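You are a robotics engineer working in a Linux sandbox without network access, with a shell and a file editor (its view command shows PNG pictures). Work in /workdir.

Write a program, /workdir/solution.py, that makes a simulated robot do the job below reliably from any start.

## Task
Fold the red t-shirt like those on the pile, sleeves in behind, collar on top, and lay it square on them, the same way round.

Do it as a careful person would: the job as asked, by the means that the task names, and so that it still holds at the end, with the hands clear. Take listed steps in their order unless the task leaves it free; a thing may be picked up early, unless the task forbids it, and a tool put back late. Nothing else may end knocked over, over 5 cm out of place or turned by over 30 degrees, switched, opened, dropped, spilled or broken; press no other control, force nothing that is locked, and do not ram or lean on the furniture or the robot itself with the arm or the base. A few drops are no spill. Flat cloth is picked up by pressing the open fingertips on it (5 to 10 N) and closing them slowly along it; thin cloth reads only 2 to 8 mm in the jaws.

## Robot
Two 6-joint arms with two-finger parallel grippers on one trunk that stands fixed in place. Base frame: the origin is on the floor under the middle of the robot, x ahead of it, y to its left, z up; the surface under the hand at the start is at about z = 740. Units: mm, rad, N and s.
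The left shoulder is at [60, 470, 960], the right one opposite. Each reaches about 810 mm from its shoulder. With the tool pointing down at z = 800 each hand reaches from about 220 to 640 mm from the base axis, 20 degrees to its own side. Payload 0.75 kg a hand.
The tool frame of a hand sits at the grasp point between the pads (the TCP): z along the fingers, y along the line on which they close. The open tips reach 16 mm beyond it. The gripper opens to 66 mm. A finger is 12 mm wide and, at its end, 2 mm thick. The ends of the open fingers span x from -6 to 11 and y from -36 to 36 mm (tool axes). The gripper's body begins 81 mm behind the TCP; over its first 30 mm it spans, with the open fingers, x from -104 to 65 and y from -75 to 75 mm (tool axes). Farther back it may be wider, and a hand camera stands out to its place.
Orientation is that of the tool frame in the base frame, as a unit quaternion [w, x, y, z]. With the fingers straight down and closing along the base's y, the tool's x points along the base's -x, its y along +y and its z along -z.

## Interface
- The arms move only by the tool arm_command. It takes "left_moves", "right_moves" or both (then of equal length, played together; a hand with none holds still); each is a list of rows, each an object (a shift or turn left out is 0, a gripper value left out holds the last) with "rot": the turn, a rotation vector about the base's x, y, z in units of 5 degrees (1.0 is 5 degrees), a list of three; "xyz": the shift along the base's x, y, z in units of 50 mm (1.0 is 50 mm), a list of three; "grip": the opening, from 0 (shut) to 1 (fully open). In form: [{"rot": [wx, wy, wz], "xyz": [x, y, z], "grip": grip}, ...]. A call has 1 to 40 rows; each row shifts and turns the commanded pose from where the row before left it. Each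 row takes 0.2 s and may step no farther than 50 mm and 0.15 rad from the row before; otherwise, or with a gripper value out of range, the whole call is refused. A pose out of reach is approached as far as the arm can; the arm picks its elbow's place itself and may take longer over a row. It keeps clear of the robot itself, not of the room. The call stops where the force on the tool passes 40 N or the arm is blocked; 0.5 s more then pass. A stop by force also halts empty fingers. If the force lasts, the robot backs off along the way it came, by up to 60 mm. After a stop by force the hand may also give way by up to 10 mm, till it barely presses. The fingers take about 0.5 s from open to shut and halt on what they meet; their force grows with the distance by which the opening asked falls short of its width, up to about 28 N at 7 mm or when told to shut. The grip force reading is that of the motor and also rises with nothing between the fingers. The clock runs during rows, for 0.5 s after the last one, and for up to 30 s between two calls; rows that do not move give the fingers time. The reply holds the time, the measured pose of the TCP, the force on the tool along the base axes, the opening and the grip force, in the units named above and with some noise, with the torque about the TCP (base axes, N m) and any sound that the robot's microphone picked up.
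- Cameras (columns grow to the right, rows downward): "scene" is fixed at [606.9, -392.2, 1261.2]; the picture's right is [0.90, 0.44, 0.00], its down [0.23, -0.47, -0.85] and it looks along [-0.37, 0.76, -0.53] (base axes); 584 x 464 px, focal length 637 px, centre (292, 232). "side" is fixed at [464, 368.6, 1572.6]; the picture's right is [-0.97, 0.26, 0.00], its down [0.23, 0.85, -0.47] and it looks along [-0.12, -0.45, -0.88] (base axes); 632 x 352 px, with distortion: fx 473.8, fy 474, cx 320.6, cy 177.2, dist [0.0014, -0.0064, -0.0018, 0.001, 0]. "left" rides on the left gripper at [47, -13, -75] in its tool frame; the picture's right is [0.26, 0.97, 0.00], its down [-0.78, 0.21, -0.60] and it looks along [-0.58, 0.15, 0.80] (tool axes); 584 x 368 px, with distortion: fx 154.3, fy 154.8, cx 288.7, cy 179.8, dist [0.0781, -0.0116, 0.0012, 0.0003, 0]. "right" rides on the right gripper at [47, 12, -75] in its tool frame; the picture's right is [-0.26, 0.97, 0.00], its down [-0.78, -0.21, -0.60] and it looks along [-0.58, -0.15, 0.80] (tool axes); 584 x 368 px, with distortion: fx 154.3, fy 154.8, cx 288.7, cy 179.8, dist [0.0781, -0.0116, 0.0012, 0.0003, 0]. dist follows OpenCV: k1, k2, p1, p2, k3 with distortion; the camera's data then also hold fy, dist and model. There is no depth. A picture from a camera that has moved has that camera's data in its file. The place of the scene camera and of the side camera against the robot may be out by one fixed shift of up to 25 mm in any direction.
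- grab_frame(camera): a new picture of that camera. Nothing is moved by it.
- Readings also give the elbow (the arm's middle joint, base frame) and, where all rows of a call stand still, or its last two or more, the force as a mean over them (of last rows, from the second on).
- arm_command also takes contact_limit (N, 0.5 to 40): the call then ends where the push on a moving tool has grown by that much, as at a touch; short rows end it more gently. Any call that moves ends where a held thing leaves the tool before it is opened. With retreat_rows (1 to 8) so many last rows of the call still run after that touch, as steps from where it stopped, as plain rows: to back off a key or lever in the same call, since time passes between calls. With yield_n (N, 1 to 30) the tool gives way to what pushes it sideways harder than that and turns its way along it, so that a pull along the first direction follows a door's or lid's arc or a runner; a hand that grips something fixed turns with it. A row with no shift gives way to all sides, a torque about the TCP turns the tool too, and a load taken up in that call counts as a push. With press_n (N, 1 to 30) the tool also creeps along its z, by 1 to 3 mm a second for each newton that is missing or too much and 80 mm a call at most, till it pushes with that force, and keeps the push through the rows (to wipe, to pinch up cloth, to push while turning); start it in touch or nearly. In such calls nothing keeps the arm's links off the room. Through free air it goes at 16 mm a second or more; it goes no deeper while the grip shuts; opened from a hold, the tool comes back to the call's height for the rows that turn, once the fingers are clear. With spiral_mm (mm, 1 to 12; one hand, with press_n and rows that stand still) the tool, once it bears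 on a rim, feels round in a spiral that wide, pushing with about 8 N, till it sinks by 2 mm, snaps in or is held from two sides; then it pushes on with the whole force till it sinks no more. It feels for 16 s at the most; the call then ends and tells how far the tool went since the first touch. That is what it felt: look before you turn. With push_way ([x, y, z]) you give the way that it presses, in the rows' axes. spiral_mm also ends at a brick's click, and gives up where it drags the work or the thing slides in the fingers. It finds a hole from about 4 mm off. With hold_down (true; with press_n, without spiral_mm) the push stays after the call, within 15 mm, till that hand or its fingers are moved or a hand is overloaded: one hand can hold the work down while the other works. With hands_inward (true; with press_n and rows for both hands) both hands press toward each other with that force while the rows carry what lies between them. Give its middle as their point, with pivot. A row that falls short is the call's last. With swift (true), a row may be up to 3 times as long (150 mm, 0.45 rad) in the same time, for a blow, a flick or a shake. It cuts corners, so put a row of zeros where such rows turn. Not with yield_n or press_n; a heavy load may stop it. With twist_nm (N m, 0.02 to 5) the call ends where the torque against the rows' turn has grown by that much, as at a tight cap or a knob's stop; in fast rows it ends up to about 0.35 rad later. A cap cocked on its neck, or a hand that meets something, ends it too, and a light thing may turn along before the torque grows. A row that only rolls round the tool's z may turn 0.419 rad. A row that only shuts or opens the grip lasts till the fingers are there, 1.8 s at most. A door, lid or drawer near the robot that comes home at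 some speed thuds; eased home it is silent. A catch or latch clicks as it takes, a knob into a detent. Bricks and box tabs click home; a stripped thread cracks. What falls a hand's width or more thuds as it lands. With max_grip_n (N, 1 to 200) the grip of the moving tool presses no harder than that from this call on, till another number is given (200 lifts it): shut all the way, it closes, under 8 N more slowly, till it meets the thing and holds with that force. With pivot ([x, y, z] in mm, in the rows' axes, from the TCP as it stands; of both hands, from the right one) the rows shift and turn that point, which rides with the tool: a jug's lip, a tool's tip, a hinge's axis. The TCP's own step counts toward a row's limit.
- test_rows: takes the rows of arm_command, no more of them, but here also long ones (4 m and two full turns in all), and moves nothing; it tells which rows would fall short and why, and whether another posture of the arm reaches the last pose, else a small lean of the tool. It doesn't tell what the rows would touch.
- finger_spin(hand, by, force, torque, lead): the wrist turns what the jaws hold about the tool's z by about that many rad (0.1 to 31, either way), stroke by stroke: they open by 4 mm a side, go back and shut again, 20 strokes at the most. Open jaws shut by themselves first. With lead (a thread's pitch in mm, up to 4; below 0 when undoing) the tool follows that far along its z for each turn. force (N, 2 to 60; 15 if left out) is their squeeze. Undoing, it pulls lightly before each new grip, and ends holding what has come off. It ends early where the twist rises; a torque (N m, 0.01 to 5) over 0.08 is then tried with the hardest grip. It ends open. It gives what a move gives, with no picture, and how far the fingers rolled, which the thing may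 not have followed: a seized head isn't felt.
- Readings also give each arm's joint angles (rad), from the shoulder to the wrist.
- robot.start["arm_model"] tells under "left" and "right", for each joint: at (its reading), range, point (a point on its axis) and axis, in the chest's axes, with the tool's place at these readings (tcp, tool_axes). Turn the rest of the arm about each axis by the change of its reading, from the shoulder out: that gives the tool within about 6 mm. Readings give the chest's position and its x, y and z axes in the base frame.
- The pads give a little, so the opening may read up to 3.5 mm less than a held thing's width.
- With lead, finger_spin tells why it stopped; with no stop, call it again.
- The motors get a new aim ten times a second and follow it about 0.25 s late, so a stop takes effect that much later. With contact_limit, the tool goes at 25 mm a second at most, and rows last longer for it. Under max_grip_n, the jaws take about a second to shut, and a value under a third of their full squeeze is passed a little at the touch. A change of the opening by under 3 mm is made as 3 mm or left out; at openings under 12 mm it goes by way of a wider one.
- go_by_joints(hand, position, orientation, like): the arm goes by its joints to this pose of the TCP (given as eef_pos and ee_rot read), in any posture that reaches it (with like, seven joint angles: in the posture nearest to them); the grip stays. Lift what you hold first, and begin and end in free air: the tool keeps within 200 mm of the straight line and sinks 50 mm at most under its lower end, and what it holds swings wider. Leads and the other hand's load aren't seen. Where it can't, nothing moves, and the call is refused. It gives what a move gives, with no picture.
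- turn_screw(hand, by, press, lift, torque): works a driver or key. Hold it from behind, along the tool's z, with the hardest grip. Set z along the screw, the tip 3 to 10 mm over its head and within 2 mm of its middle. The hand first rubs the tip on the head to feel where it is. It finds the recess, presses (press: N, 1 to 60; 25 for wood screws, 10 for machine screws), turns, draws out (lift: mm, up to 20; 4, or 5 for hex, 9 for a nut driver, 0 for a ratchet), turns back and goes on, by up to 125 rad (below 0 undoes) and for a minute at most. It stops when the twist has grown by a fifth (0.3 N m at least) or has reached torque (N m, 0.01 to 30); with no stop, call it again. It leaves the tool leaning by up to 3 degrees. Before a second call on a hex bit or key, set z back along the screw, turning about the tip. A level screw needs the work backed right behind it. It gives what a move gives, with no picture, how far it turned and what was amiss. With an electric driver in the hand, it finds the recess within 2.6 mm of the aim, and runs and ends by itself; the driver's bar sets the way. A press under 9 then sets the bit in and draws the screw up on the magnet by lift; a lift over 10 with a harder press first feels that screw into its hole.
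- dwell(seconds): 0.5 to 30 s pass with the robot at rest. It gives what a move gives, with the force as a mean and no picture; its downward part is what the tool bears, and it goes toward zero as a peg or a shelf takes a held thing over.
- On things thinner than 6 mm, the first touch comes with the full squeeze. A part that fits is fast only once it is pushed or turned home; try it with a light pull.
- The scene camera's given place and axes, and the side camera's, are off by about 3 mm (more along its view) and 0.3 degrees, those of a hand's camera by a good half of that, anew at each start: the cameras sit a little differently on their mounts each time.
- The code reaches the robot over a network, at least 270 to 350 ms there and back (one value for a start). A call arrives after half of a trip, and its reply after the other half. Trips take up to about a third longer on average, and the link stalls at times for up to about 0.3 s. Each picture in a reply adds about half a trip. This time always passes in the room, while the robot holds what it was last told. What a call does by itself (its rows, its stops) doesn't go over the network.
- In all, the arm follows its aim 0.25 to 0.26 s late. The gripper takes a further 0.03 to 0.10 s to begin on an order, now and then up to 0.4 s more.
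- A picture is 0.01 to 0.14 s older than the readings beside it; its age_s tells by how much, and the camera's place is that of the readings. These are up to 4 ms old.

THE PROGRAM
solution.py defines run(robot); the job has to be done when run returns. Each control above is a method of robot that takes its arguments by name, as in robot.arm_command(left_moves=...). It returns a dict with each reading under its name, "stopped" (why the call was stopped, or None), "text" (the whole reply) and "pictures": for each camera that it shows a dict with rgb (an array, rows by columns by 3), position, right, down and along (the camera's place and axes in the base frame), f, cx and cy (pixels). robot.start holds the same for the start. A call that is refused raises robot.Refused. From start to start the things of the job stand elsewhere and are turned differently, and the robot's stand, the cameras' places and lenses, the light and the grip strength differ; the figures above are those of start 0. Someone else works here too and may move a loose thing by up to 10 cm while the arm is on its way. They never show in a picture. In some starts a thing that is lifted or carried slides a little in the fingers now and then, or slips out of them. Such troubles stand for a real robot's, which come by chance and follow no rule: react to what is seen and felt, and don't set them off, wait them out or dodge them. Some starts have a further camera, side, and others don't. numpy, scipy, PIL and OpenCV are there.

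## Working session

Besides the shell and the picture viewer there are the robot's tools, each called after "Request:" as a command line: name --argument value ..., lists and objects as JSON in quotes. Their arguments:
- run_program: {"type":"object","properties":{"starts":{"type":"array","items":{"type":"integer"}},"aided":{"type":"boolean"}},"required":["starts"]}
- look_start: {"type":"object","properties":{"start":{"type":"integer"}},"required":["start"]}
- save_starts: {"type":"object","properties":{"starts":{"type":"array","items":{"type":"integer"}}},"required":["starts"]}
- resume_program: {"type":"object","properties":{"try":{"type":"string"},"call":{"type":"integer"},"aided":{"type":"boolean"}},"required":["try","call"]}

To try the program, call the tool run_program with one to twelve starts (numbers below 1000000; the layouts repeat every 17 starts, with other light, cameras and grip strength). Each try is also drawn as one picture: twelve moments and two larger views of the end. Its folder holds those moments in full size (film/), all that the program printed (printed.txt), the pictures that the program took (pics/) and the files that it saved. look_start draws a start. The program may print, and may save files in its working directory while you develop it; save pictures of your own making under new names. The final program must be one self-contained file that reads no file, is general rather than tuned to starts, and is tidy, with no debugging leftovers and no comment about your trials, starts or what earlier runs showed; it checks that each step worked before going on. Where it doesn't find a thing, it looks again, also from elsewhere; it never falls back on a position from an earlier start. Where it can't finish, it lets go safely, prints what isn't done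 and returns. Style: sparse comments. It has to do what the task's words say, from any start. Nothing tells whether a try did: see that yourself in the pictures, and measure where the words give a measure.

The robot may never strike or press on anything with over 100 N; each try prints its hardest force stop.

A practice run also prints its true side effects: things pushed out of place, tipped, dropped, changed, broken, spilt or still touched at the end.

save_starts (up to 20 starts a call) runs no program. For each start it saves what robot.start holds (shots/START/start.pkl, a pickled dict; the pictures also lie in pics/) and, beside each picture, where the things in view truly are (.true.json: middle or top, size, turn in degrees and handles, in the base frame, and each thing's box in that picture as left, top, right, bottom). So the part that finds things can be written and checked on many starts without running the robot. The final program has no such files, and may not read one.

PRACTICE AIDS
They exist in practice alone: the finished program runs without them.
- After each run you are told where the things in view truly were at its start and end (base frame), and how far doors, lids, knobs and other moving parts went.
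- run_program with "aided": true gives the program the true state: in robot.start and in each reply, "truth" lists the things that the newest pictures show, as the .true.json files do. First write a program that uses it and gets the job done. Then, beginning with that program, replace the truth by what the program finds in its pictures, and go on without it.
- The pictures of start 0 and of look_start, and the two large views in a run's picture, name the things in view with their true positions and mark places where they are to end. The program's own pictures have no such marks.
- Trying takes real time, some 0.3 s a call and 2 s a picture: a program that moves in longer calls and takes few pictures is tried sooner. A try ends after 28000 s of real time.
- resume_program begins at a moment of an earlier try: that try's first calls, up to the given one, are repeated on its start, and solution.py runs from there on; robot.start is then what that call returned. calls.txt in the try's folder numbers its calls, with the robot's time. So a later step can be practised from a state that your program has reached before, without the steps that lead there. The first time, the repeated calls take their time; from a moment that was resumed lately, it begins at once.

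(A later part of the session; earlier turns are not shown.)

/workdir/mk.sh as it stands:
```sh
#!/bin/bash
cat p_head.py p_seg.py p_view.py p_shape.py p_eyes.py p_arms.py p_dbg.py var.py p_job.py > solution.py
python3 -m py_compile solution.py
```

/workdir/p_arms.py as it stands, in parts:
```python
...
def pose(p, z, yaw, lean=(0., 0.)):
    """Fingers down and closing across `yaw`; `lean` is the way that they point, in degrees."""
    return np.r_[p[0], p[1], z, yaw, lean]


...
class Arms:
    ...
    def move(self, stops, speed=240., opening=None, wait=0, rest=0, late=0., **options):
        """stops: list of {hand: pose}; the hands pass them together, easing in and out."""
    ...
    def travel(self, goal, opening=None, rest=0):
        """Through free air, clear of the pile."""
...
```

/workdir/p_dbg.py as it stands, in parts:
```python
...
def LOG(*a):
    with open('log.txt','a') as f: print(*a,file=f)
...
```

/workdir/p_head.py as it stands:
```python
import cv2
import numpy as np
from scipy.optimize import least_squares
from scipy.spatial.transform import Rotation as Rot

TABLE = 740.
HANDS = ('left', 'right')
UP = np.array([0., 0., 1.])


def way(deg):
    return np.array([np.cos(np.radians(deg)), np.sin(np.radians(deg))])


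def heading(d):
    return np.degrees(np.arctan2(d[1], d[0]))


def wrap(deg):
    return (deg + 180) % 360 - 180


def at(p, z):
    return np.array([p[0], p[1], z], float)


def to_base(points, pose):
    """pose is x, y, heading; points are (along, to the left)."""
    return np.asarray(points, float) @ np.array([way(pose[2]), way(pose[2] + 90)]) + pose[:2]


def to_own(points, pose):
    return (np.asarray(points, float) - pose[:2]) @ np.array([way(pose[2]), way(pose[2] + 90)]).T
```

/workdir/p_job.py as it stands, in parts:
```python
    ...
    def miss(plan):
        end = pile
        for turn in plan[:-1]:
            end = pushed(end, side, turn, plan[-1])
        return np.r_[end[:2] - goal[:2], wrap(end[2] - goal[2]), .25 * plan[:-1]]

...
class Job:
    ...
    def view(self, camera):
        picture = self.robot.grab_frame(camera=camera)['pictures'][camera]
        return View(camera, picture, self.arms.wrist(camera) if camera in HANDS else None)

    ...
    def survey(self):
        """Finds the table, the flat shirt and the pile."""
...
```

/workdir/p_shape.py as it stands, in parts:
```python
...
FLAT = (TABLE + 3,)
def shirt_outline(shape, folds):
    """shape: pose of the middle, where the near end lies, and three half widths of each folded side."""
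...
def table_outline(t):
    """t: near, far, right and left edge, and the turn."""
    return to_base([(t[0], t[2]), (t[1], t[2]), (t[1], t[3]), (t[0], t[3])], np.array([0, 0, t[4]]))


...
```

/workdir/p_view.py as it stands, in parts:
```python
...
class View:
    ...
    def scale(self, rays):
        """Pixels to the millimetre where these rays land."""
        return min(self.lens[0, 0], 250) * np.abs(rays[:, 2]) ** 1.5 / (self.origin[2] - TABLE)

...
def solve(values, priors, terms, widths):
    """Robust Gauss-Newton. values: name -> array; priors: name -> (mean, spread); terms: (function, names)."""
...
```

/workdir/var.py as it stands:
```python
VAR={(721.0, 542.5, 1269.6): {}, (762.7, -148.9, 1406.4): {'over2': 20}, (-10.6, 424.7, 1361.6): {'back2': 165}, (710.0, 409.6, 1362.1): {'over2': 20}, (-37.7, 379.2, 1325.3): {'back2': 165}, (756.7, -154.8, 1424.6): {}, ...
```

View /workdir/v/a.png

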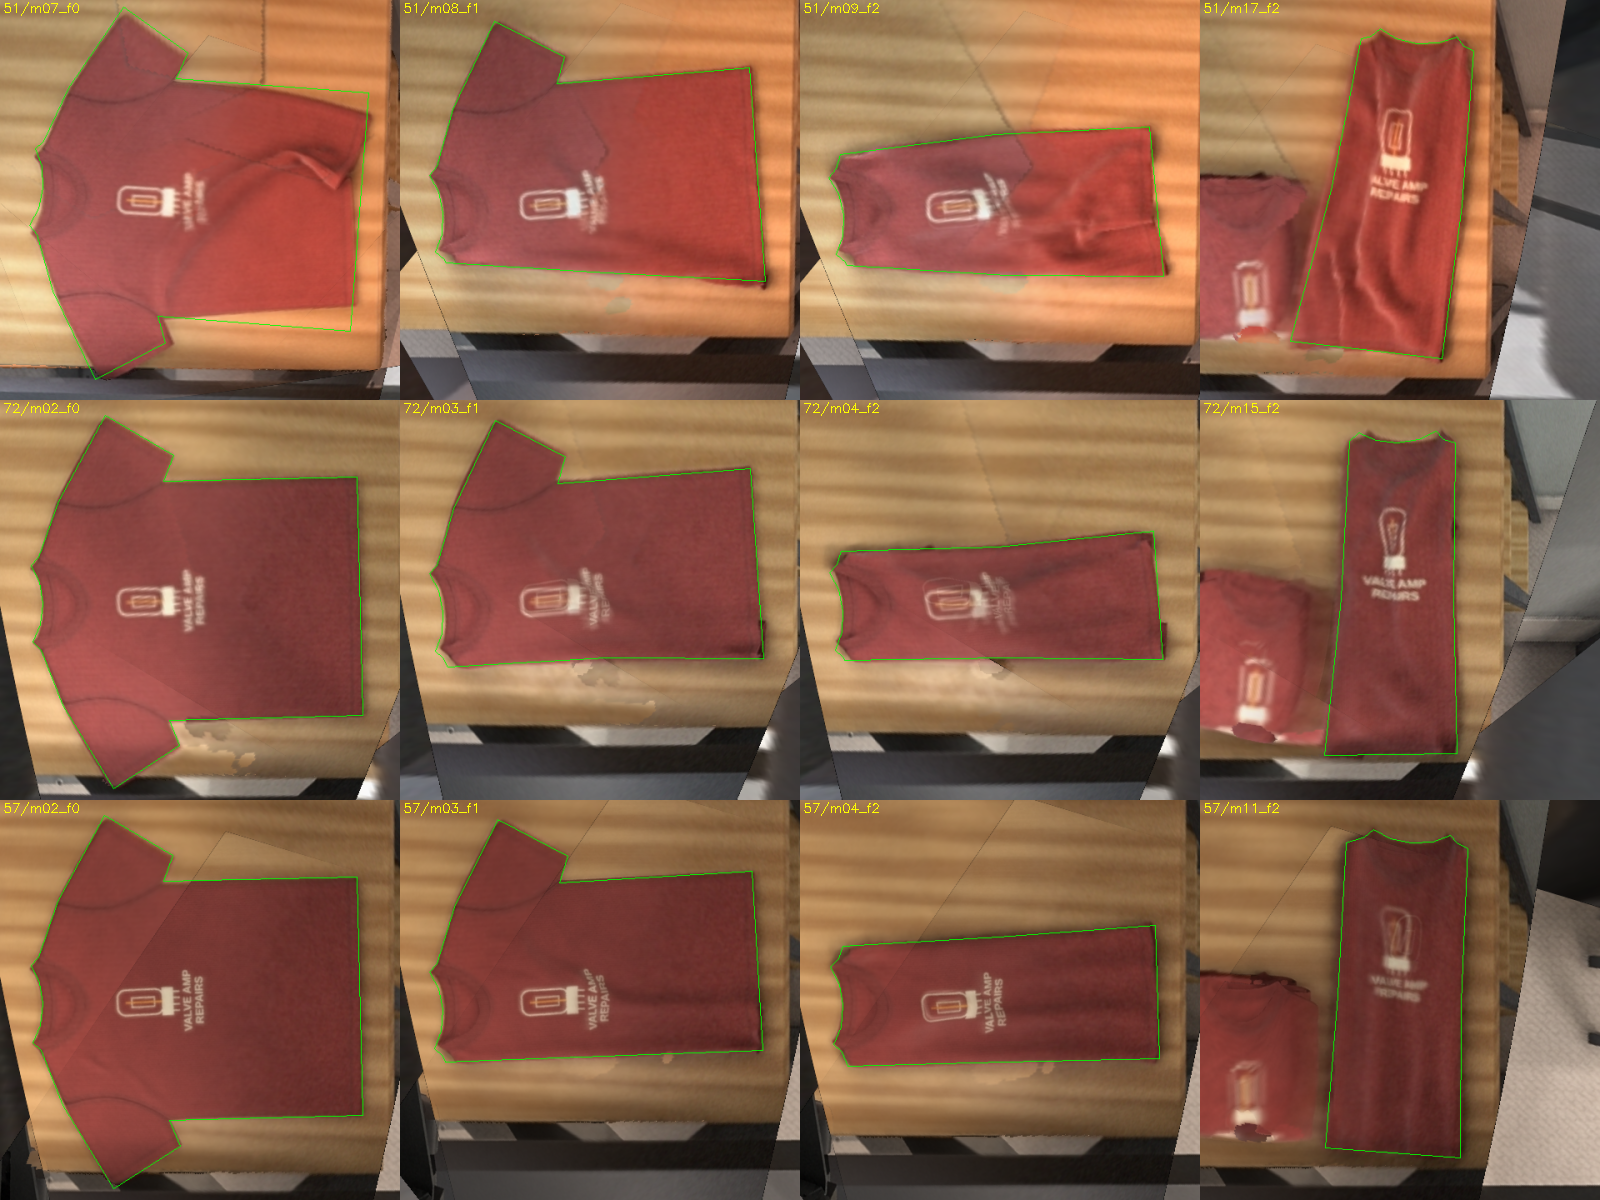

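```bash
cd /workdir && ls runs/026_start67 | head -50 | tr '\n' ' '; grep -n "19[0-9]\.[0-9]\|20[4-9]\.[0-9]" runs/026_start67/calls.txt | cut -c1-300 | head -14; ls runs/026_start67/film; grep -c "left the tool" runs/02[3-6]*/log.txt | grep -v ":0" | tr '\n' ' '; grep -h "left the tool" runs/02[3-6]*/log.txt | awk '{print $1,$2}' | sort | tr '\n' ';'; sed -n 1,60p kin.py
```

```text
calls.txt film film.png log.txt m00_f0.png m01_pile.png m02_f0.png m03_f1.png m04_f2.png m05_f2.png m06_pile.png m07_pile.png m08_pile.png m09_pile.png m10_pile.png m11_pile.png m12_pile.png m13_pile.png m14_f2.png m15_end.png m16_pile.png m17_pile.png m18_pile.png m19_pile.png m20_pile.png m21_pile.png m22_end.png pics printed.txt solution.py 102:102 192.1 s arm_command
103:103 194.3 s arm_command
104:104 197.8 s arm_command
105:105 198.1 s grab_frame
106:106 198.6 s grab_frame
107:107 199.0 s grab_frame
108:108 199.6 s grab_frame
111:111 204.9 s arm_command
112:112 207.1 s arm_command
113:113 209.3 s arm_command
00_0s.png
01_28s.png
02_63s.png
03_111s.png
04_139s.png
05_184s.png
06_214s.png
07_276s.png
08_285s.png
09_317s.png
10_344s.png
11_366s.png
runs/023_start24/log.txt:1 runs/024_start37/log.txt:1 runs/026_start55/log.txt:1 runs/026_start57/log.txt:4 runs/026_start67/log.txt:1 runs/026_start72/log.txt:1 runs/026_start79/log.txt:1 pinch t=186.6;pinch t=187.6;pinch t=188.5;pinch t=189.5;pinch t=194.8;pinch t=206.3;pinch t=243.2;pinch t=247.4;pinch t=253.3;pinch t=67.3;import numpy as np,pickle
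from scipy.spatial.transform import Rotation as Rot
S=pickle.load(open('/workdir/shots/0/start.pkl','rb'))
def fk(h,q,M=S['arm_model']):
    m=M[h];R=np.eye(3);t=np.zeros(3);J=[];pts=[]
    for i in range(7):
        a=np.array(m['axis'][i]);p=np.array(m['point'][i])+[0,0,960]
        J.append((R@a,R@p+t))
        if i==2: continue
        Ri=Rot.from_rotvec(a/np.linalg.norm(a)*(q[i]-m['at'][i])).as_matrix()
        t=t+R@(p-Ri@p);R=R@Ri
    P=R@(np.array(m['tcp'])+[0,0,960])+t
    return P,Rot.from_matrix(R@np.array(m['tool_axes']).T),J
def ik(h,P,R,q):
    q=np.array(q,float);rg=np.array(S['arm_model'][h]['range'])
    for it in range(60):
        p,r,J=fk(h,q);e=np.r_[P-p,200*(R*r.inv()).as_rotvec()]
        if np.linalg.norm(e)<.05:break
        A=np.array([np.r_[np.cross(a,p-o),200*a] for a,o in J]).T
        d=A.T@np.linalg.solve(A@A.T+100*np.eye(6),e);d*=min(1,.3/max(1e-9,np.abs(d).max()))
        q=np.clip(q+d,rg[:,0],rg[:,1])
    return q,np.linalg.norm(e)
BODY=np.array([[x,s*y,z] for x,y in((-104,38),(-30,75),(30,75),(65,30)) for s in(-1,1) for z in(-81,-111)]+[[60,0,-68],[-150,0,-130]],float)
class Fake:
    "kinematic stand-in for the robot: reports reach, joint and clearance trouble"
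    class Refused(Exception):pass
    def __init__(s,start=S,verbose=True):
        s.start=dict(start);s.v=verbose
        s.q={h:np.array(start[h+'_joint angles']) for h in('left','right')}
        s.c={h:(np.array(start[h+'_eef_pos']),Rot.from_quat(np.roll(start[h+'_ee_rot'],-1))) for h in s.q}
        s.t=0;s.st=dict(start)
    def arm_command(s,left_moves=None,right_moves=None,**kw):
        n=0
        for h,rows in(('left',left_moves),('right',right_moves)):
            if not rows:continue
            n=len(rows);assert n<=40
            worst=0;dq=0;clear=1e9;reach=0;qs=[]
            for r in rows:
                d=np.array(r.get('xyz',[0,0,0]))*50;w=np.radians(np.array(r.get('rot',[0,0,0]))*5)
                k=3 if kw.get('swift') else 1
                assert np.linalg.norm(d)<=50*k and np.linalg.norm(w)<=.15*k,(d,w)
                p,R=s.c[h];p=p+d;R=Rot.from_rotvec(w)*R;s.c[h]=(p,R)
                q,e=ik(h,p,R,s.q[h]);dq=max(dq,np.abs(q-s.q[h]).max());s.q[h]=q;worst=max(worst,e);qs.append(q)
                if e>1: print("      short",p.round(),R.apply([0,0,1]).round(2),q.round(2),round(e,1))
                B=R.apply(BODY)+p
                clear=min(clear,np.maximum(B[:,0]-180,B[:,2]-833).min(),(B[:,2]-742).min(),(740-B[:,1]).min(),(865-B[:,0]).min())
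                J=fk(h,q)[2];reach=max(reach,np.linalg.norm(J[5][1]-J[1][1]))
            qs=np.array(qs)
            if s.v:print(f'   [{h}] rows {n} ikerr {worst:.1f} dq {dq:.2f} clear {clear:.0f} reach {reach:.0f} q4 {qs[:,4].min():.2f}..{qs[:,4].max():.2f} q5 {qs[:,5].min():.2f}..{qs[:,5].max():.2f} q6 {qs[:,6].min():.2f}..{qs[:,6].max():.2f}','!!!!' if worst>1 or clear<12 or dq>.4 else '')
            s.st[h+'_eef_pos']=list(np.round(s.c[h][0],1));s.st[h+'_ee_rot']=list(np.roll(s.c[h][1].as_quat(),1));s.st[h+'_joint angles']=list(s.q[h])
        s.t+=n*.2+.85;s.st['clock']=round(s.t,1)
        return dict(s.st)
    def grab_frame(s,camera): return dict(s.st)
    def dwell(s,seconds): return dict(s.st)
```

```bash
cd /workdir && cp p_job.py old_job_026.py && cat > e7.py <<'E'

def run(robot):
    import copy
    job=Job(robot);job.survey();E=job.eyes
    for h in HANDS: LOG('MOUNT',h,E.mounts[h])
    src=None
    def fit(tag,poses):
        job.arms.travel({h:q+np.r_[60*UP,0,0,0] for h,q in poses.items()},opening=0.);job.arms.move([poses],rest=3)
        for h in poses:
            v=job.view(h);v.slip=E.mounts[h].copy();m=E.mounts[h]
            top=table_outline(E.table);rim=v.rim[v.miss(v.rim,top,[TABLE-20])>v.miss(v.rim,top,[TABLE])]
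            so=shirt_outline(job.shirt,0);ed=v.edge[np.abs(v.miss(v.edge,so,FLAT))<45*v.scale(v.edge)]
            val={'s':m.copy()}
            solve(val,{'s':(m,np.repeat([3,4],3))},[(lambda s:v.miss(rim,top,[TABLE],s),['s']),(lambda s:v.miss(ed,so,FLAT,s),['s'])],[16,12,8,6,4,3,2,2])
            s=val['s'];LOG('FIT',tag,h,'link',s[:3],'base',s[:3]@v.mount_axes,'pred',m[:3]@v.mount_axes,'shift',s[3:],'n',len(rim),len(ed),'res',np.median(np.abs(v.miss(ed,so,FLAT,s))).round(1) if len(ed) else '')
    z=TABLE+130
    fit('f1',{'left':pose((345,280),z,-90),'right':pose((360,-145),z,90)})
    fit('f2',{'left':pose((465,290),z,-90),'right':pose((490,-135),z,90)})
    fit('x',{'left':pose((452,0),z,90,(0,-19)),'right':pose((445,-120),z,-88,(0,19))})
    fit('p',{'left':pose((350,420),z,-90),'right':pose((400,-250),1000,90)})
E
cat p_head.py p_seg.py p_view.py p_shape.py p_eyes.py p_arms.py p_dbg.py var.py p_job.py e7.py > solution.py
```

```text
(no output)
```

Request:
run_program --starts '[0,17,4,6,11,16,3,13]' --aided true

```text
start 0: the program ran to its end; ended at 41 s after 26 calls; force stops 0; side effects: none; picture: runs/027_start0/film.png
truly, at the start (base frame, mm): red t-shirt middle [514.0, 132.0, 742.0], its own corners (two of the hem, then the upper outer ends) [[226.0, 266.0, 742.0], [290.0, -93.0, 743.0], [687.0, -117.0, 743.0], [591.0, 424.0, 743.0]], the middle of its top edge [735.0, 170.0, 742.0], 100% lying open; folded red t-shirt middle [463.0, 547.0, 771.0], turned -72.0 degrees; folded red t-shirt middle [473.0, 560.0, 750.0], turned -74.0 degrees
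truly, at the end (base frame, mm): red t-shirt middle [514.0, 132.0, 742.0], its own corners (two of the hem, then the upper outer ends) [[226.0, 266.0, 742.0], [290.0, -93.0, 743.0], [687.0, -117.0, 743.0], [591.0, 424.0, 743.0]], the middle of its top edge [735.0, 170.0, 742.0], 100% lying open; folded red t-shirt middle [463.0, 547.0, 771.0], turned -72.0 degrees; folded red t-shirt middle [473.0, 560.0, 750.0], turned -74.0 degrees

start 17: the program ran to its end; ended at 41 s after 26 calls; force stops 0; side effects: none; picture: runs/027_start17/film.png
truly, at the start (base frame, mm): red t-shirt middle [514.0, 132.0, 742.0], its own corners (two of the hem, then the upper outer ends) [[226.0, 266.0, 742.0], [290.0, -93.0, 743.0], [687.0, -117.0, 743.0], [591.0, 424.0, 743.0]], the middle of its top edge [735.0, 170.0, 742.0], 100% lying open; folded red t-shirt middle [463.0, 547.0, 771.0], turned -72.0 degrees; folded red t-shirt middle [473.0, 560.0, 750.0], turned -74.0 degrees
truly, at the end (base frame, mm): red t-shirt middle [514.0, 132.0, 742.0], its own corners (two of the hem, then the upper outer ends) [[226.0, 266.0, 742.0], [290.0, -93.0, 743.0], [687.0, -117.0, 743.0], [591.0, 424.0, 743.0]], the middle of its top edge [735.0, 170.0, 742.0], 100% lying open; folded red t-shirt middle [463.0, 547.0, 771.0], turned -72.0 degrees; folded red t-shirt middle [473.0, 560.0, 750.0], turned -74.0 degrees

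start 4: the program ran to its end; ended at 41 s after 26 calls; force stops 0; side effects: none; picture: runs/027_start4/film.png
truly, at the start (base frame, mm): red t-shirt middle [514.0, 132.0, 742.0], its own corners (two of the hem, then the upper outer ends) [[226.0, 266.0, 742.0], [290.0, -93.0, 743.0], [687.0, -116.0, 743.0], [591.0, 424.0, 743.0]], the middle of its top edge [734.0, 171.0, 742.0], 100% lying open; folded red t-shirt middle [417.0, 566.0, 771.0], turned -93.0 degrees; folded red t-shirt middle [426.0, 566.0, 750.0], turned -96.0 degrees
truly, at the end (base frame, mm): red t-shirt middle [514.0, 132.0, 742.0], its own corners (two of the hem, then the upper outer ends) [[226.0, 266.0, 742.0], [290.0, -93.0, 743.0], [687.0, -116.0, 743.0], [591.0, 424.0, 743.0]], the middle of its top edge [734.0, 171.0, 742.0], 100% lying open; folded red t-shirt middle [417.0, 566.0, 771.0], turned -93.0 degrees; folded red t-shirt middle [426.0, 566.0, 750.0], turned -96.0 degrees

start 6: the program ran to its end; ended at 40 s after 26 calls; force stops 0; side effects: none; picture: runs/027_start6/film.png
truly, at the start (base frame, mm): red t-shirt middle [514.0, 132.0, 742.0], its own corners (two of the hem, then the upper outer ends) [[226.0, 266.0, 742.0], [290.0, -93.0, 743.0], [687.0, -117.0, 743.0], [591.0, 424.0, 743.0]], the middle of its top edge [735.0, 170.0, 742.0], 100% lying open; folded red t-shirt middle [401.0, 537.0, 771.0], turned -71.0 degrees; folded red t-shirt middle [410.0, 549.0, 750.0], turned -74.0 degrees
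truly, at the end (base frame, mm): red t-shirt middle [514.0, 132.0, 742.0], its own corners (two of the hem, then the upper outer ends) [[226.0, 266.0, 742.0], [290.0, -93.0, 743.0], [687.0, -117.0, 743.0], [591.0, 424.0, 743.0]], the middle of its top edge [735.0, 170.0, 742.0], 100% lying open; folded red t-shirt middle [401.0, 537.0, 771.0], turned -71.0 degrees; folded red t-shirt middle [410.0, 549.0, 750.0], turned -74.0 degrees

start 11: the program ran to its end; ended at 42 s after 26 calls; force stops 0; side effects: none; picture: runs/027_start11/film.png
truly, at the start (base frame, mm): red t-shirt middle [514.0, 132.0, 742.0], its own corners (two of the hem, then the upper outer ends) [[226.0, 266.0, 742.0], [290.0, -93.0, 743.0], [687.0, -117.0, 743.0], [591.0, 424.0, 743.0]], the middle of its top edge [735.0, 170.0, 742.0], 100% lying open; folded red t-shirt middle [417.0, 552.0, 771.0], turned -80.0 degrees; folded red t-shirt middle [428.0, 565.0, 750.0], turned -83.0 degrees
truly, at the end (base frame, mm): red t-shirt middle [514.0, 132.0, 742.0], its own corners (two of the hem, then the upper outer ends) [[226.0, 266.0, 742.0], [290.0, -93.0, 743.0], [687.0, -117.0, 743.0], [591.0, 424.0, 743.0]], the middle of its top edge [735.0, 170.0, 742.0], 100% lying open; folded red t-shirt middle [417.0, 552.0, 771.0], turned -80.0 degrees; folded red t-shirt middle [428.0, 565.0, 750.0], turned -83.0 degrees

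start 16: the program ran to its end; ended at 44 s after 26 calls; force stops 0; side effects: none; picture: runs/027_start16/film.png
truly, at the start (base frame, mm): red t-shirt middle [514.0, 132.0, 742.0], its own corners (two of the hem, then the upper outer ends) [[226.0, 266.0, 742.0], [290.0, -93.0, 743.0], [687.0, -117.0, 743.0], [591.0, 424.0, 743.0]], the middle of its top edge [735.0, 170.0, 742.0], 100% lying open; folded red t-shirt middle [500.0, 564.0, 771.0], turned -94.0 degrees; folded red t-shirt middle [509.0, 563.0, 750.0], turned -96.0 degrees
truly, at the end (base frame, mm): red t-shirt middle [514.0, 132.0, 742.0], its own corners (two of the hem, then the upper outer ends) [[226.0, 266.0, 742.0], [290.0, -93.0, 743.0], [687.0, -117.0, 743.0], [591.0, 424.0, 743.0]], the middle of its top edge [735.0, 170.0, 742.0], 100% lying open; folded red t-shirt middle [500.0, 564.0, 771.0], turned -94.0 degrees; folded red t-shirt middle [509.0, 563.0, 750.0], turned -96.0 degrees

start 3: the program ran to its end; ended at 42 s after 26 calls; force stops 0; side effects: none; picture: runs/027_start3/film.png
truly, at the start (base frame, mm): red t-shirt middle [514.0, 132.0, 742.0], its own corners (two of the hem, then the upper outer ends) [[226.0, 266.0, 742.0], [290.0, -93.0, 743.0], [687.0, -117.0, 743.0], [591.0, 424.0, 743.0]], the middle of its top edge [735.0, 170.0, 742.0], 100% lying open; folded red t-shirt middle [411.0, 574.0, 771.0], turned -89.0 degrees; folded red t-shirt middle [420.0, 577.0, 750.0], turned -92.0 degrees
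truly, at the end (base frame, mm): red t-shirt middle [514.0, 132.0, 742.0], its own corners (two of the hem, then the upper outer ends) [[226.0, 266.0, 742.0], [290.0, -93.0, 743.0], [687.0, -117.0, 743.0], [591.0, 424.0, 743.0]], the middle of its top edge [735.0, 170.0, 742.0], 100% lying open; folded red t-shirt middle [411.0, 574.0, 771.0], turned -89.0 degrees; folded red t-shirt middle [420.0, 577.0, 750.0], turned -92.0 degrees

start 13: the program ran to its end; ended at 42 s after 26 calls; force stops 0; side effects: none; picture: runs/027_start13/film.png
truly, at the start (base frame, mm): red t-shirt middle [514.0, 132.0, 742.0], its own corners (two of the hem, then the upper outer ends) [[226.0, 266.0, 742.0], [290.0, -93.0, 743.0], [687.0, -117.0, 743.0], [591.0, 424.0, 743.0]], the middle of its top edge [735.0, 170.0, 742.0], 100% lying open
truly, at the end (base frame, mm): red t-shirt middle [514.0, 132.0, 742.0], its own corners (two of the hem, then the upper outer ends) [[226.0, 266.0, 742.0], [290.0, -93.0, 743.0], [687.0, -117.0, 743.0], [591.0, 424.0, 743.0]], the middle of its top edge [735.0, 170.0, 742.0], 100% lying open; folded red t-shirt middle [487.0, 547.0, 771.0], turned -73.0 degrees; folded red t-shirt middle [497.0, 560.0, 750.0], turned -76.0 degrees
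```

```bash
cd /workdir; for s in 0 17 4 6 11 16 3 13; do echo == $s; grep "MOUNT\|FIT" runs/027_start$s/log.txt | sort -s -k1,1r -k3,3 | cut -c1-170; done; ./mk.sh
```

```text
== 0
MOUNT right [ 5.8  1.3 -4.2  0.6  0.4 -3.2]
MOUNT left [-0.4 -2.  -5.5 -0.5 -0.3 -2.5]
FIT f1 left link [ 0.8 -2.5 -5.4] base [-2.  -1.6  5.4] pred [-0.7 -1.8  5.6] shift [-2.5 -4.5 -1.5] n 91 175 res 0.2
FIT f2 left link [ 0.4 -2.7 -5.4] base [-1.4 -2.3  5.5] pred [-0.4 -1.9  5.6] shift [-4.1 -4.4 -4.6] n 100 207 res 0.4
FIT x left link [ 0.9 -1.7 -5.5] base [-1.8  1.   5.4] pred [-1.1 -0.   5.8] shift [-1.4 -1.7  0. ] n 70 139 res 0.4
FIT p left link [ 0.  -2.4 -5.2] base [-0.3 -2.3  5.3] pred [ 0.1 -2.   5.6] shift [-3.2 -2.5 -2.5] n 97 47 res 0.3
FIT f1 right link [ 5.8 -0.  -7.5] base [-3.9 -4.2  7.6] pred [-4.8 -3.2  4.3] shift [-4.8  7.2  1. ] n 210 72 res 0.6
FIT f2 right link [ 6.1  0.4 -5.5] base [-4.9 -3.4  5.6] pred [-5.2 -2.5  4.4] shift [ 0.2  6.7 -0.3] n 189 110 res 0.4
FIT x right link [ 7.2  1.7 -8. ] base [-7.2 -4.3  7. ] pred [-5.7 -2.8  3.5] shift [-5.3 13.8 -4. ] n 113 153 res 0.4
FIT p right link [ 5.7 -0.4 -5.7] base [-4.3 -3.3  6. ] pred [-5.4 -1.9  4.5] shift [-0.9  0.5 -1.4] n 37 12 res 0.3
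== 17
MOUNT right [ 5.7  1.2 -4.2  0.3  0.1 -2.4]
MOUNT left [-0.3 -2.  -5.9 -0.2 -0.3 -1.9]
FIT f1 left link [ 0.7 -2.5 -5.7] base [-1.9 -1.7  5.7] pred [-0.8 -1.8  5.9] shift [-2.7 -4.1 -0.8] n 90 176 res 0.2
FIT f2 left link [ 0.4 -2.8 -5.7] base [-1.4 -2.4  5.7] pred [-0.5 -1.9  5.9] shift [-2.8 -3.4 -5. ] n 95 213 res 0.3
FIT x left link [ 1.1 -0.8 -5.6] base [-1.3  1.8  5.2] pred [-1.2  0.2  6.1] shift [-2.2  1.3 -2.1] n 72 124 res 0.5
FIT p left link [-0.2 -2.5 -5.8] base [-0.1 -2.4  5.9] pred [ 0.  -1.9  5.9] shift [-4.4 -3.4 -1.7] n 92 49 res 0.4
FIT f1 right link [ 5.7 -0.2 -7.5] base [-3.7 -4.3  7.5] pred [-4.8 -3.4  4.3] shift [-5.7 10.1  2.1] n 206 78 res 0.3
FIT f2 right link [ 6.1 -0.1 -5.7] base [-4.6 -3.9  5.8] pred [-5.2 -2.6  4.4] shift [-2.9  9.3 -0.6] n 195 108 res 0.5
FIT x right link [ 5.9  1.9 -7.6] base [-6.2 -3.5  6.7] pred [-5.7 -3.   3.4] shift [-4.4 13.6 -2.6] n 109 152 res 0.5
FIT p right link [ 5.2 -0.6 -5.5] base [-3.8 -3.3  5.6] pred [-5.3 -2.1  4.5] shift [-0.9  0.4 -0.1] n 36 14 res 0.4
== 4
MOUNT left [ 0.5  3.1  3.4 -0.8 -1.1 -0.4]
MOUNT right [ 2.8 -1.1  5.3  0.9  1.3 -3.1]
FIT f1 left link [0.2 3.2 3. ] base [ 1.5  2.8 -3. ] pred [ 1.2  2.8 -3.5] shift [1.4 1.5 1.7] n 85 163 res 0.2
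FIT f2 left link [0.5 3.1 3.1] base [ 0.7  3.  -3.2] pred [ 0.7  3.  -3.5] shift [-1.   0.8  1.1] n 105 182 res 0.3
FIT x left link [1.1 4.  3.4] base [ 1.9  2.5 -4.3] pred [ 1.7  1.4 -4.1] shift [ 4.2  9.2 -0.9] n 90 149 res 0.3
FIT p left link [0.3 3.  3. ] base [ 0.   3.  -3.1] pred [-0.1  3.  -3.5] shift [ 0.5 -2.9  1.3] n 86 60 res 0.2
FIT f1 right link [ 2.4 -1.8  4.1] base [-0.5 -3.  -4.1] pred [-1.4 -2.7 -5.3] shift [-1.6 10.1  0.2] n 186 58 res 0.3
FIT f2 right link [ 2.8 -1.7  5. ] base [-1.4 -3.  -5. ] pred [-1.8 -2.5 -5.3] shift [-0.8  8.2 -1.3] n 159 122 res 0.2
FIT x right link [ 2.5 -0.8  4. ] base [-1.7 -0.6 -4.4] pred [-1.9 -0.5 -5.8] shift [-4.1 10.4 -1.5] n 104 147 res 0.4
FIT p right link [ 2.9 -1.7  5. ] base [-1.8 -3.  -4.9] pred [-2.  -2.4 -5.2] shift [ 0.8  4.9 -1.9] n 50 22 res 0.4
== 6
MOUNT left [ 3.   1.2  3.   0.  -0.  -0.3]
MOUNT right [ 0.4  0.6 -4.3  0.1 -0.  -1.7]
FIT f1 left link [2.5 1.2 0.5] base [-1.5  2.3 -0.5] pred [-1.9  2.6 -3. ] shift [-0.4 -0.9  2.3] n 85 160 res 0.2
FIT f2 left link [3.2 1.1 0.9] base [-2.5  2.2 -0.9] pred [-2.3  2.3 -3. ] shift [-0.8 -0.1  0.7] n 102 181 res 0.3
FIT x left link [3.  1.9 1.6] base [-0.9  2.8 -2.5] pred [-1.4  1.9 -3.7] shift [2.6 9.4 3.6] n 85 139 res 0.4
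FIT p left link [2.6 1.2 0.5] base [-2.4  1.6 -0.5] pred [-2.8  1.6 -3. ] shift [-0.6 -3.3  1.8] n 86 51 res 0.3
FIT f1 right link [ 0.6  0.  -4.9] base [-0.3 -0.5  4.9] pred [-0.6  0.1  4.3] shift [-4.   4.3  1.2] n 202 73 res 0.4
FIT f2 right link [ 0.6  0.2 -4.5] base [-0.4 -0.2  4.5] pred [-0.5  0.2  4.3] shift [-1.5  3.8 -0.6] n 195 101 res 0.4
FIT x right link [ 1.8  0.9 -4.7] base [-2.1 -1.5  4.5] pred [-0.7 -1.   4.2] shift [ 1.   7.5 -0.3] n 111 152 res 0.4
FIT p right link [ 0.6  0.2 -5.5] base [-0.3 -0.1  5.5] pred [-0.4  0.4  4.3] shift [-0.7 -0.2 -0.7] n 39 15 res 0.4
== 11
MOUNT left [-2.5  1.1  2.  -0.4 -0.6 -2.6]
MOUNT right [-3.4  0.   0.3  0.2  0.7 -0.7]
FIT f1 left link [-2.2  0.9  4.6] base [ 2.4 -0.5 -4.6] pred [ 2.7 -0.5 -2. ] shift [ 1.1  1.  -1.5] n 83 166 res 0.2
FIT f2 left link [-2.3  0.8  4.2] base [ 2.4 -0.2 -4.2] pred [ 2.7 -0.  -2.1] shift [-0.7  0.5 -2.2] n 95 180 res 0.3
FIT x left link [-2.7  1.9  4.1] base [ 3.2 -1.6 -3.8] pred [ 2.6 -1.5 -1.7] shift [ 0.8  6.6 -5.2] n 82 181 res 0.3
FIT p left link [-2.   0.8  4.4] base [ 2.1  0.5 -4.4] pred [ 2.6  0.7 -2.1] shift [-1.  -1.2 -1.3] n 83 56 res 0.2
FIT f1 right link [-3.2 -0.5  1.9] base [ 2.6  1.9 -2. ] pred [ 2.3  2.4 -0.3] shift [-2.4  8.  -1.2] n 157 51 res 0.4
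FIT f2 right link [-3.   0.   1.4] base [ 2.3  1.9 -1.4] pred [ 2.7  2.1 -0.4] shift [-0.9  7.8 -2.7] n 170 104 res 0.4
FIT x right link [-2.1  0.6  2.5] base [ 1.6  2.2 -1.9] pred [3.  1.7 0.3] shift [ 0.4  4.6 -1.1] n 110 152 res 0.4
FIT p right link [-3.2  0.1  0. ] base [ 2.6  1.8 -0.2] pred [ 2.8  1.8 -0.4] shift [ 0.9  2.3 -2.8] n 39 14 res 0.3
== 16
MOUNT right [-0.8 -0.9  1.8  0.6  0.8 -1. ]
MOUNT left [-3.6 -0.4  3.1 -0.6 -0.7 -3.8]
FIT f1 left link [-3.  -0.7  6.5] base [ 2.1 -2.3 -6.4] pred [ 2.8 -2.3 -3.1] shift [ 1.6 -1.7 -4.9] n 84 162 res 0.2
FIT f2 left link [-3.1 -0.9  6. ] base [ 2.4 -2.1 -6. ] pred [ 3.1 -1.8 -3.2] shift [-0.3 -0.3 -5.8] n 86 175 res 0.3
FIT x left link [-3.4  0.2  5.9] base [ 2.6 -3.8 -5. ] pred [ 2.3 -3.5 -2.2] shift [ 2.2  0.7 -8. ] n 82 199 res 0.3
FIT p left link [-2.8 -0.9  6.5] base [ 2.6 -1.4 -6.5] pred [ 3.5 -1.  -3.1] shift [-1.3 -1.1 -4.9] n 82 72 res 0.3
FIT f1 right link [-1.  -1.7  2.1] base [ 1.9 -0.4 -2.1] pred [ 1.2  0.  -1.8] shift [-0.7  9.6  0. ] n 186 56 res 0.6
FIT f2 right link [-0.7 -1.4  1.9] base [ 1.4 -0.7 -2. ] pred [ 1.1 -0.2 -1.8] shift [-0.5  9.4 -1.1] n 175 107 res 0.4
FIT x right link [-0.7 -0.8  2.3] base [ 1.   0.3 -2.3] pred [ 1.2  0.2 -1.8] shift [3.1 6.3 0.2] n 105 150 res 0.4
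FIT p right link [-0.7 -1.2  1.5] base [ 1.2 -0.7 -1.5] pred [ 1.1 -0.3 -1.8] shift [ 1.8  2.7 -1.5] n 44 12 res 0.4
== 3
MOUNT left [ 1.9  0.4 -0.5 -0.7 -0.2 -0.4]
MOUNT right [-0.3 -0.1  2.3  0.5  0.1 -1.5]
FIT f1 left link [ 1.6  0.2 -1.8] base [-1.2  1.   1.8] pred [-1.4  1.4  0.5] shift [-2.2 -0.5  3.3] n 96 173 res 0.2
FIT f2 left link [ 1.5  0.2 -1.7] base [-1.3  0.8  1.7] pred [-1.6  1.1  0.5] shift [-3.7 -1.7  1.5] n 112 201 res 0.4
FIT x left link [ 1.5  1.  -1.2] base [-0.4  2.   0.6] pred [-1.1  1.7  0. ] shift [0.6 2.9 2.5] n 88 141 res 0.3
FIT p left link [ 1.5  0.3 -2. ] base [-1.4  0.5  2. ] pred [-1.8  0.7  0.5] shift [-3.  -3.2  3.2] n 101 50 res 0.3
FIT f1 right link [ 0.1 -0.3  2.4] base [ 0.1 -0.3 -2.4] pred [ 0.2  0.2 -2.3] shift [-2.8  4.4 -0.7] n 181 58 res 0.4
FIT f2 right link [-0.1 -0.2  2.5] base [ 0.1 -0.1 -2.5] pred [ 0.2  0.1 -2.3] shift [-0.7  2.5 -2.6] n 168 102 res 0.4
FIT x right link [0.3 0.  2.8] base [-0.2  0.8 -2.7] pred [ 0.3  0.8 -2.2] shift [-4.1  4.4 -1.8] n 102 152 res 0.4
FIT p right link [ 0.  -0.1  1.9] base [-0.1 -0.1 -1.9] pred [ 0.2  0.1 -2.3] shift [ 0.6  1.5 -1.7] n 45 18 res 0.4
== 13
MOUNT left [ 0.6 -1.4 -2.7 -0.4 -1.2 -2.1]
MOUNT right [ 2.5  0.9 -2.7  0.4  1.1 -2.9]
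FIT f1 left link [ 0.5 -1.4 -3.2] base [-1.1 -0.9  3.3] pred [-1.2 -0.8  2.7] shift [ 0.6 -4.3 -3.7] n 85 171 res 0.2
FIT f2 left link [ 0.8 -1.7 -3.2] base [-1.3 -1.3  3.2] pred [-1.  -1.   2.7] shift [-0.6 -3.3 -5. ] n 97 205 res 0.3
FIT x left link [ 0.9 -0.2 -2.8] base [-0.8  1.3  2.6] pred [-1.4  0.2  2.8] shift [-1.3  2.5 -4.4] n 73 132 res 0.3
FIT p left link [ 0.4 -1.5 -3.1] base [-0.6 -1.4  3.1] pred [-0.7 -1.3  2.7] shift [ 0.5 -3.8 -3.5] n 84 62 res 0.4
FIT f1 right link [ 3.   0.4 -4. ] base [-2.3 -1.9  4. ] pred [-2.3 -1.3  2.7] shift [-3.4  7.4 -1.6] n 199 54 res 0.3
FIT f2 right link [ 3.   0.4 -3.1] base [-2.5 -1.5  3.2] pred [-2.5 -0.9  2.7] shift [-2.1  6.9 -2.9] n 182 106 res 0.3
FIT x right link [ 3.   1.4 -4.1] base [-3.4 -1.5  3.8] pred [-2.7 -1.3  2.4] shift [-1.   5.6 -3.9] n 102 152 res 0.3
FIT p right link [ 3.   0.3 -3.5] base [-2.5 -1.4  3.6] pred [-2.5 -0.6  2.8] shift [-0.4  2.1 -2.3] n 32 12 res 0.4
```

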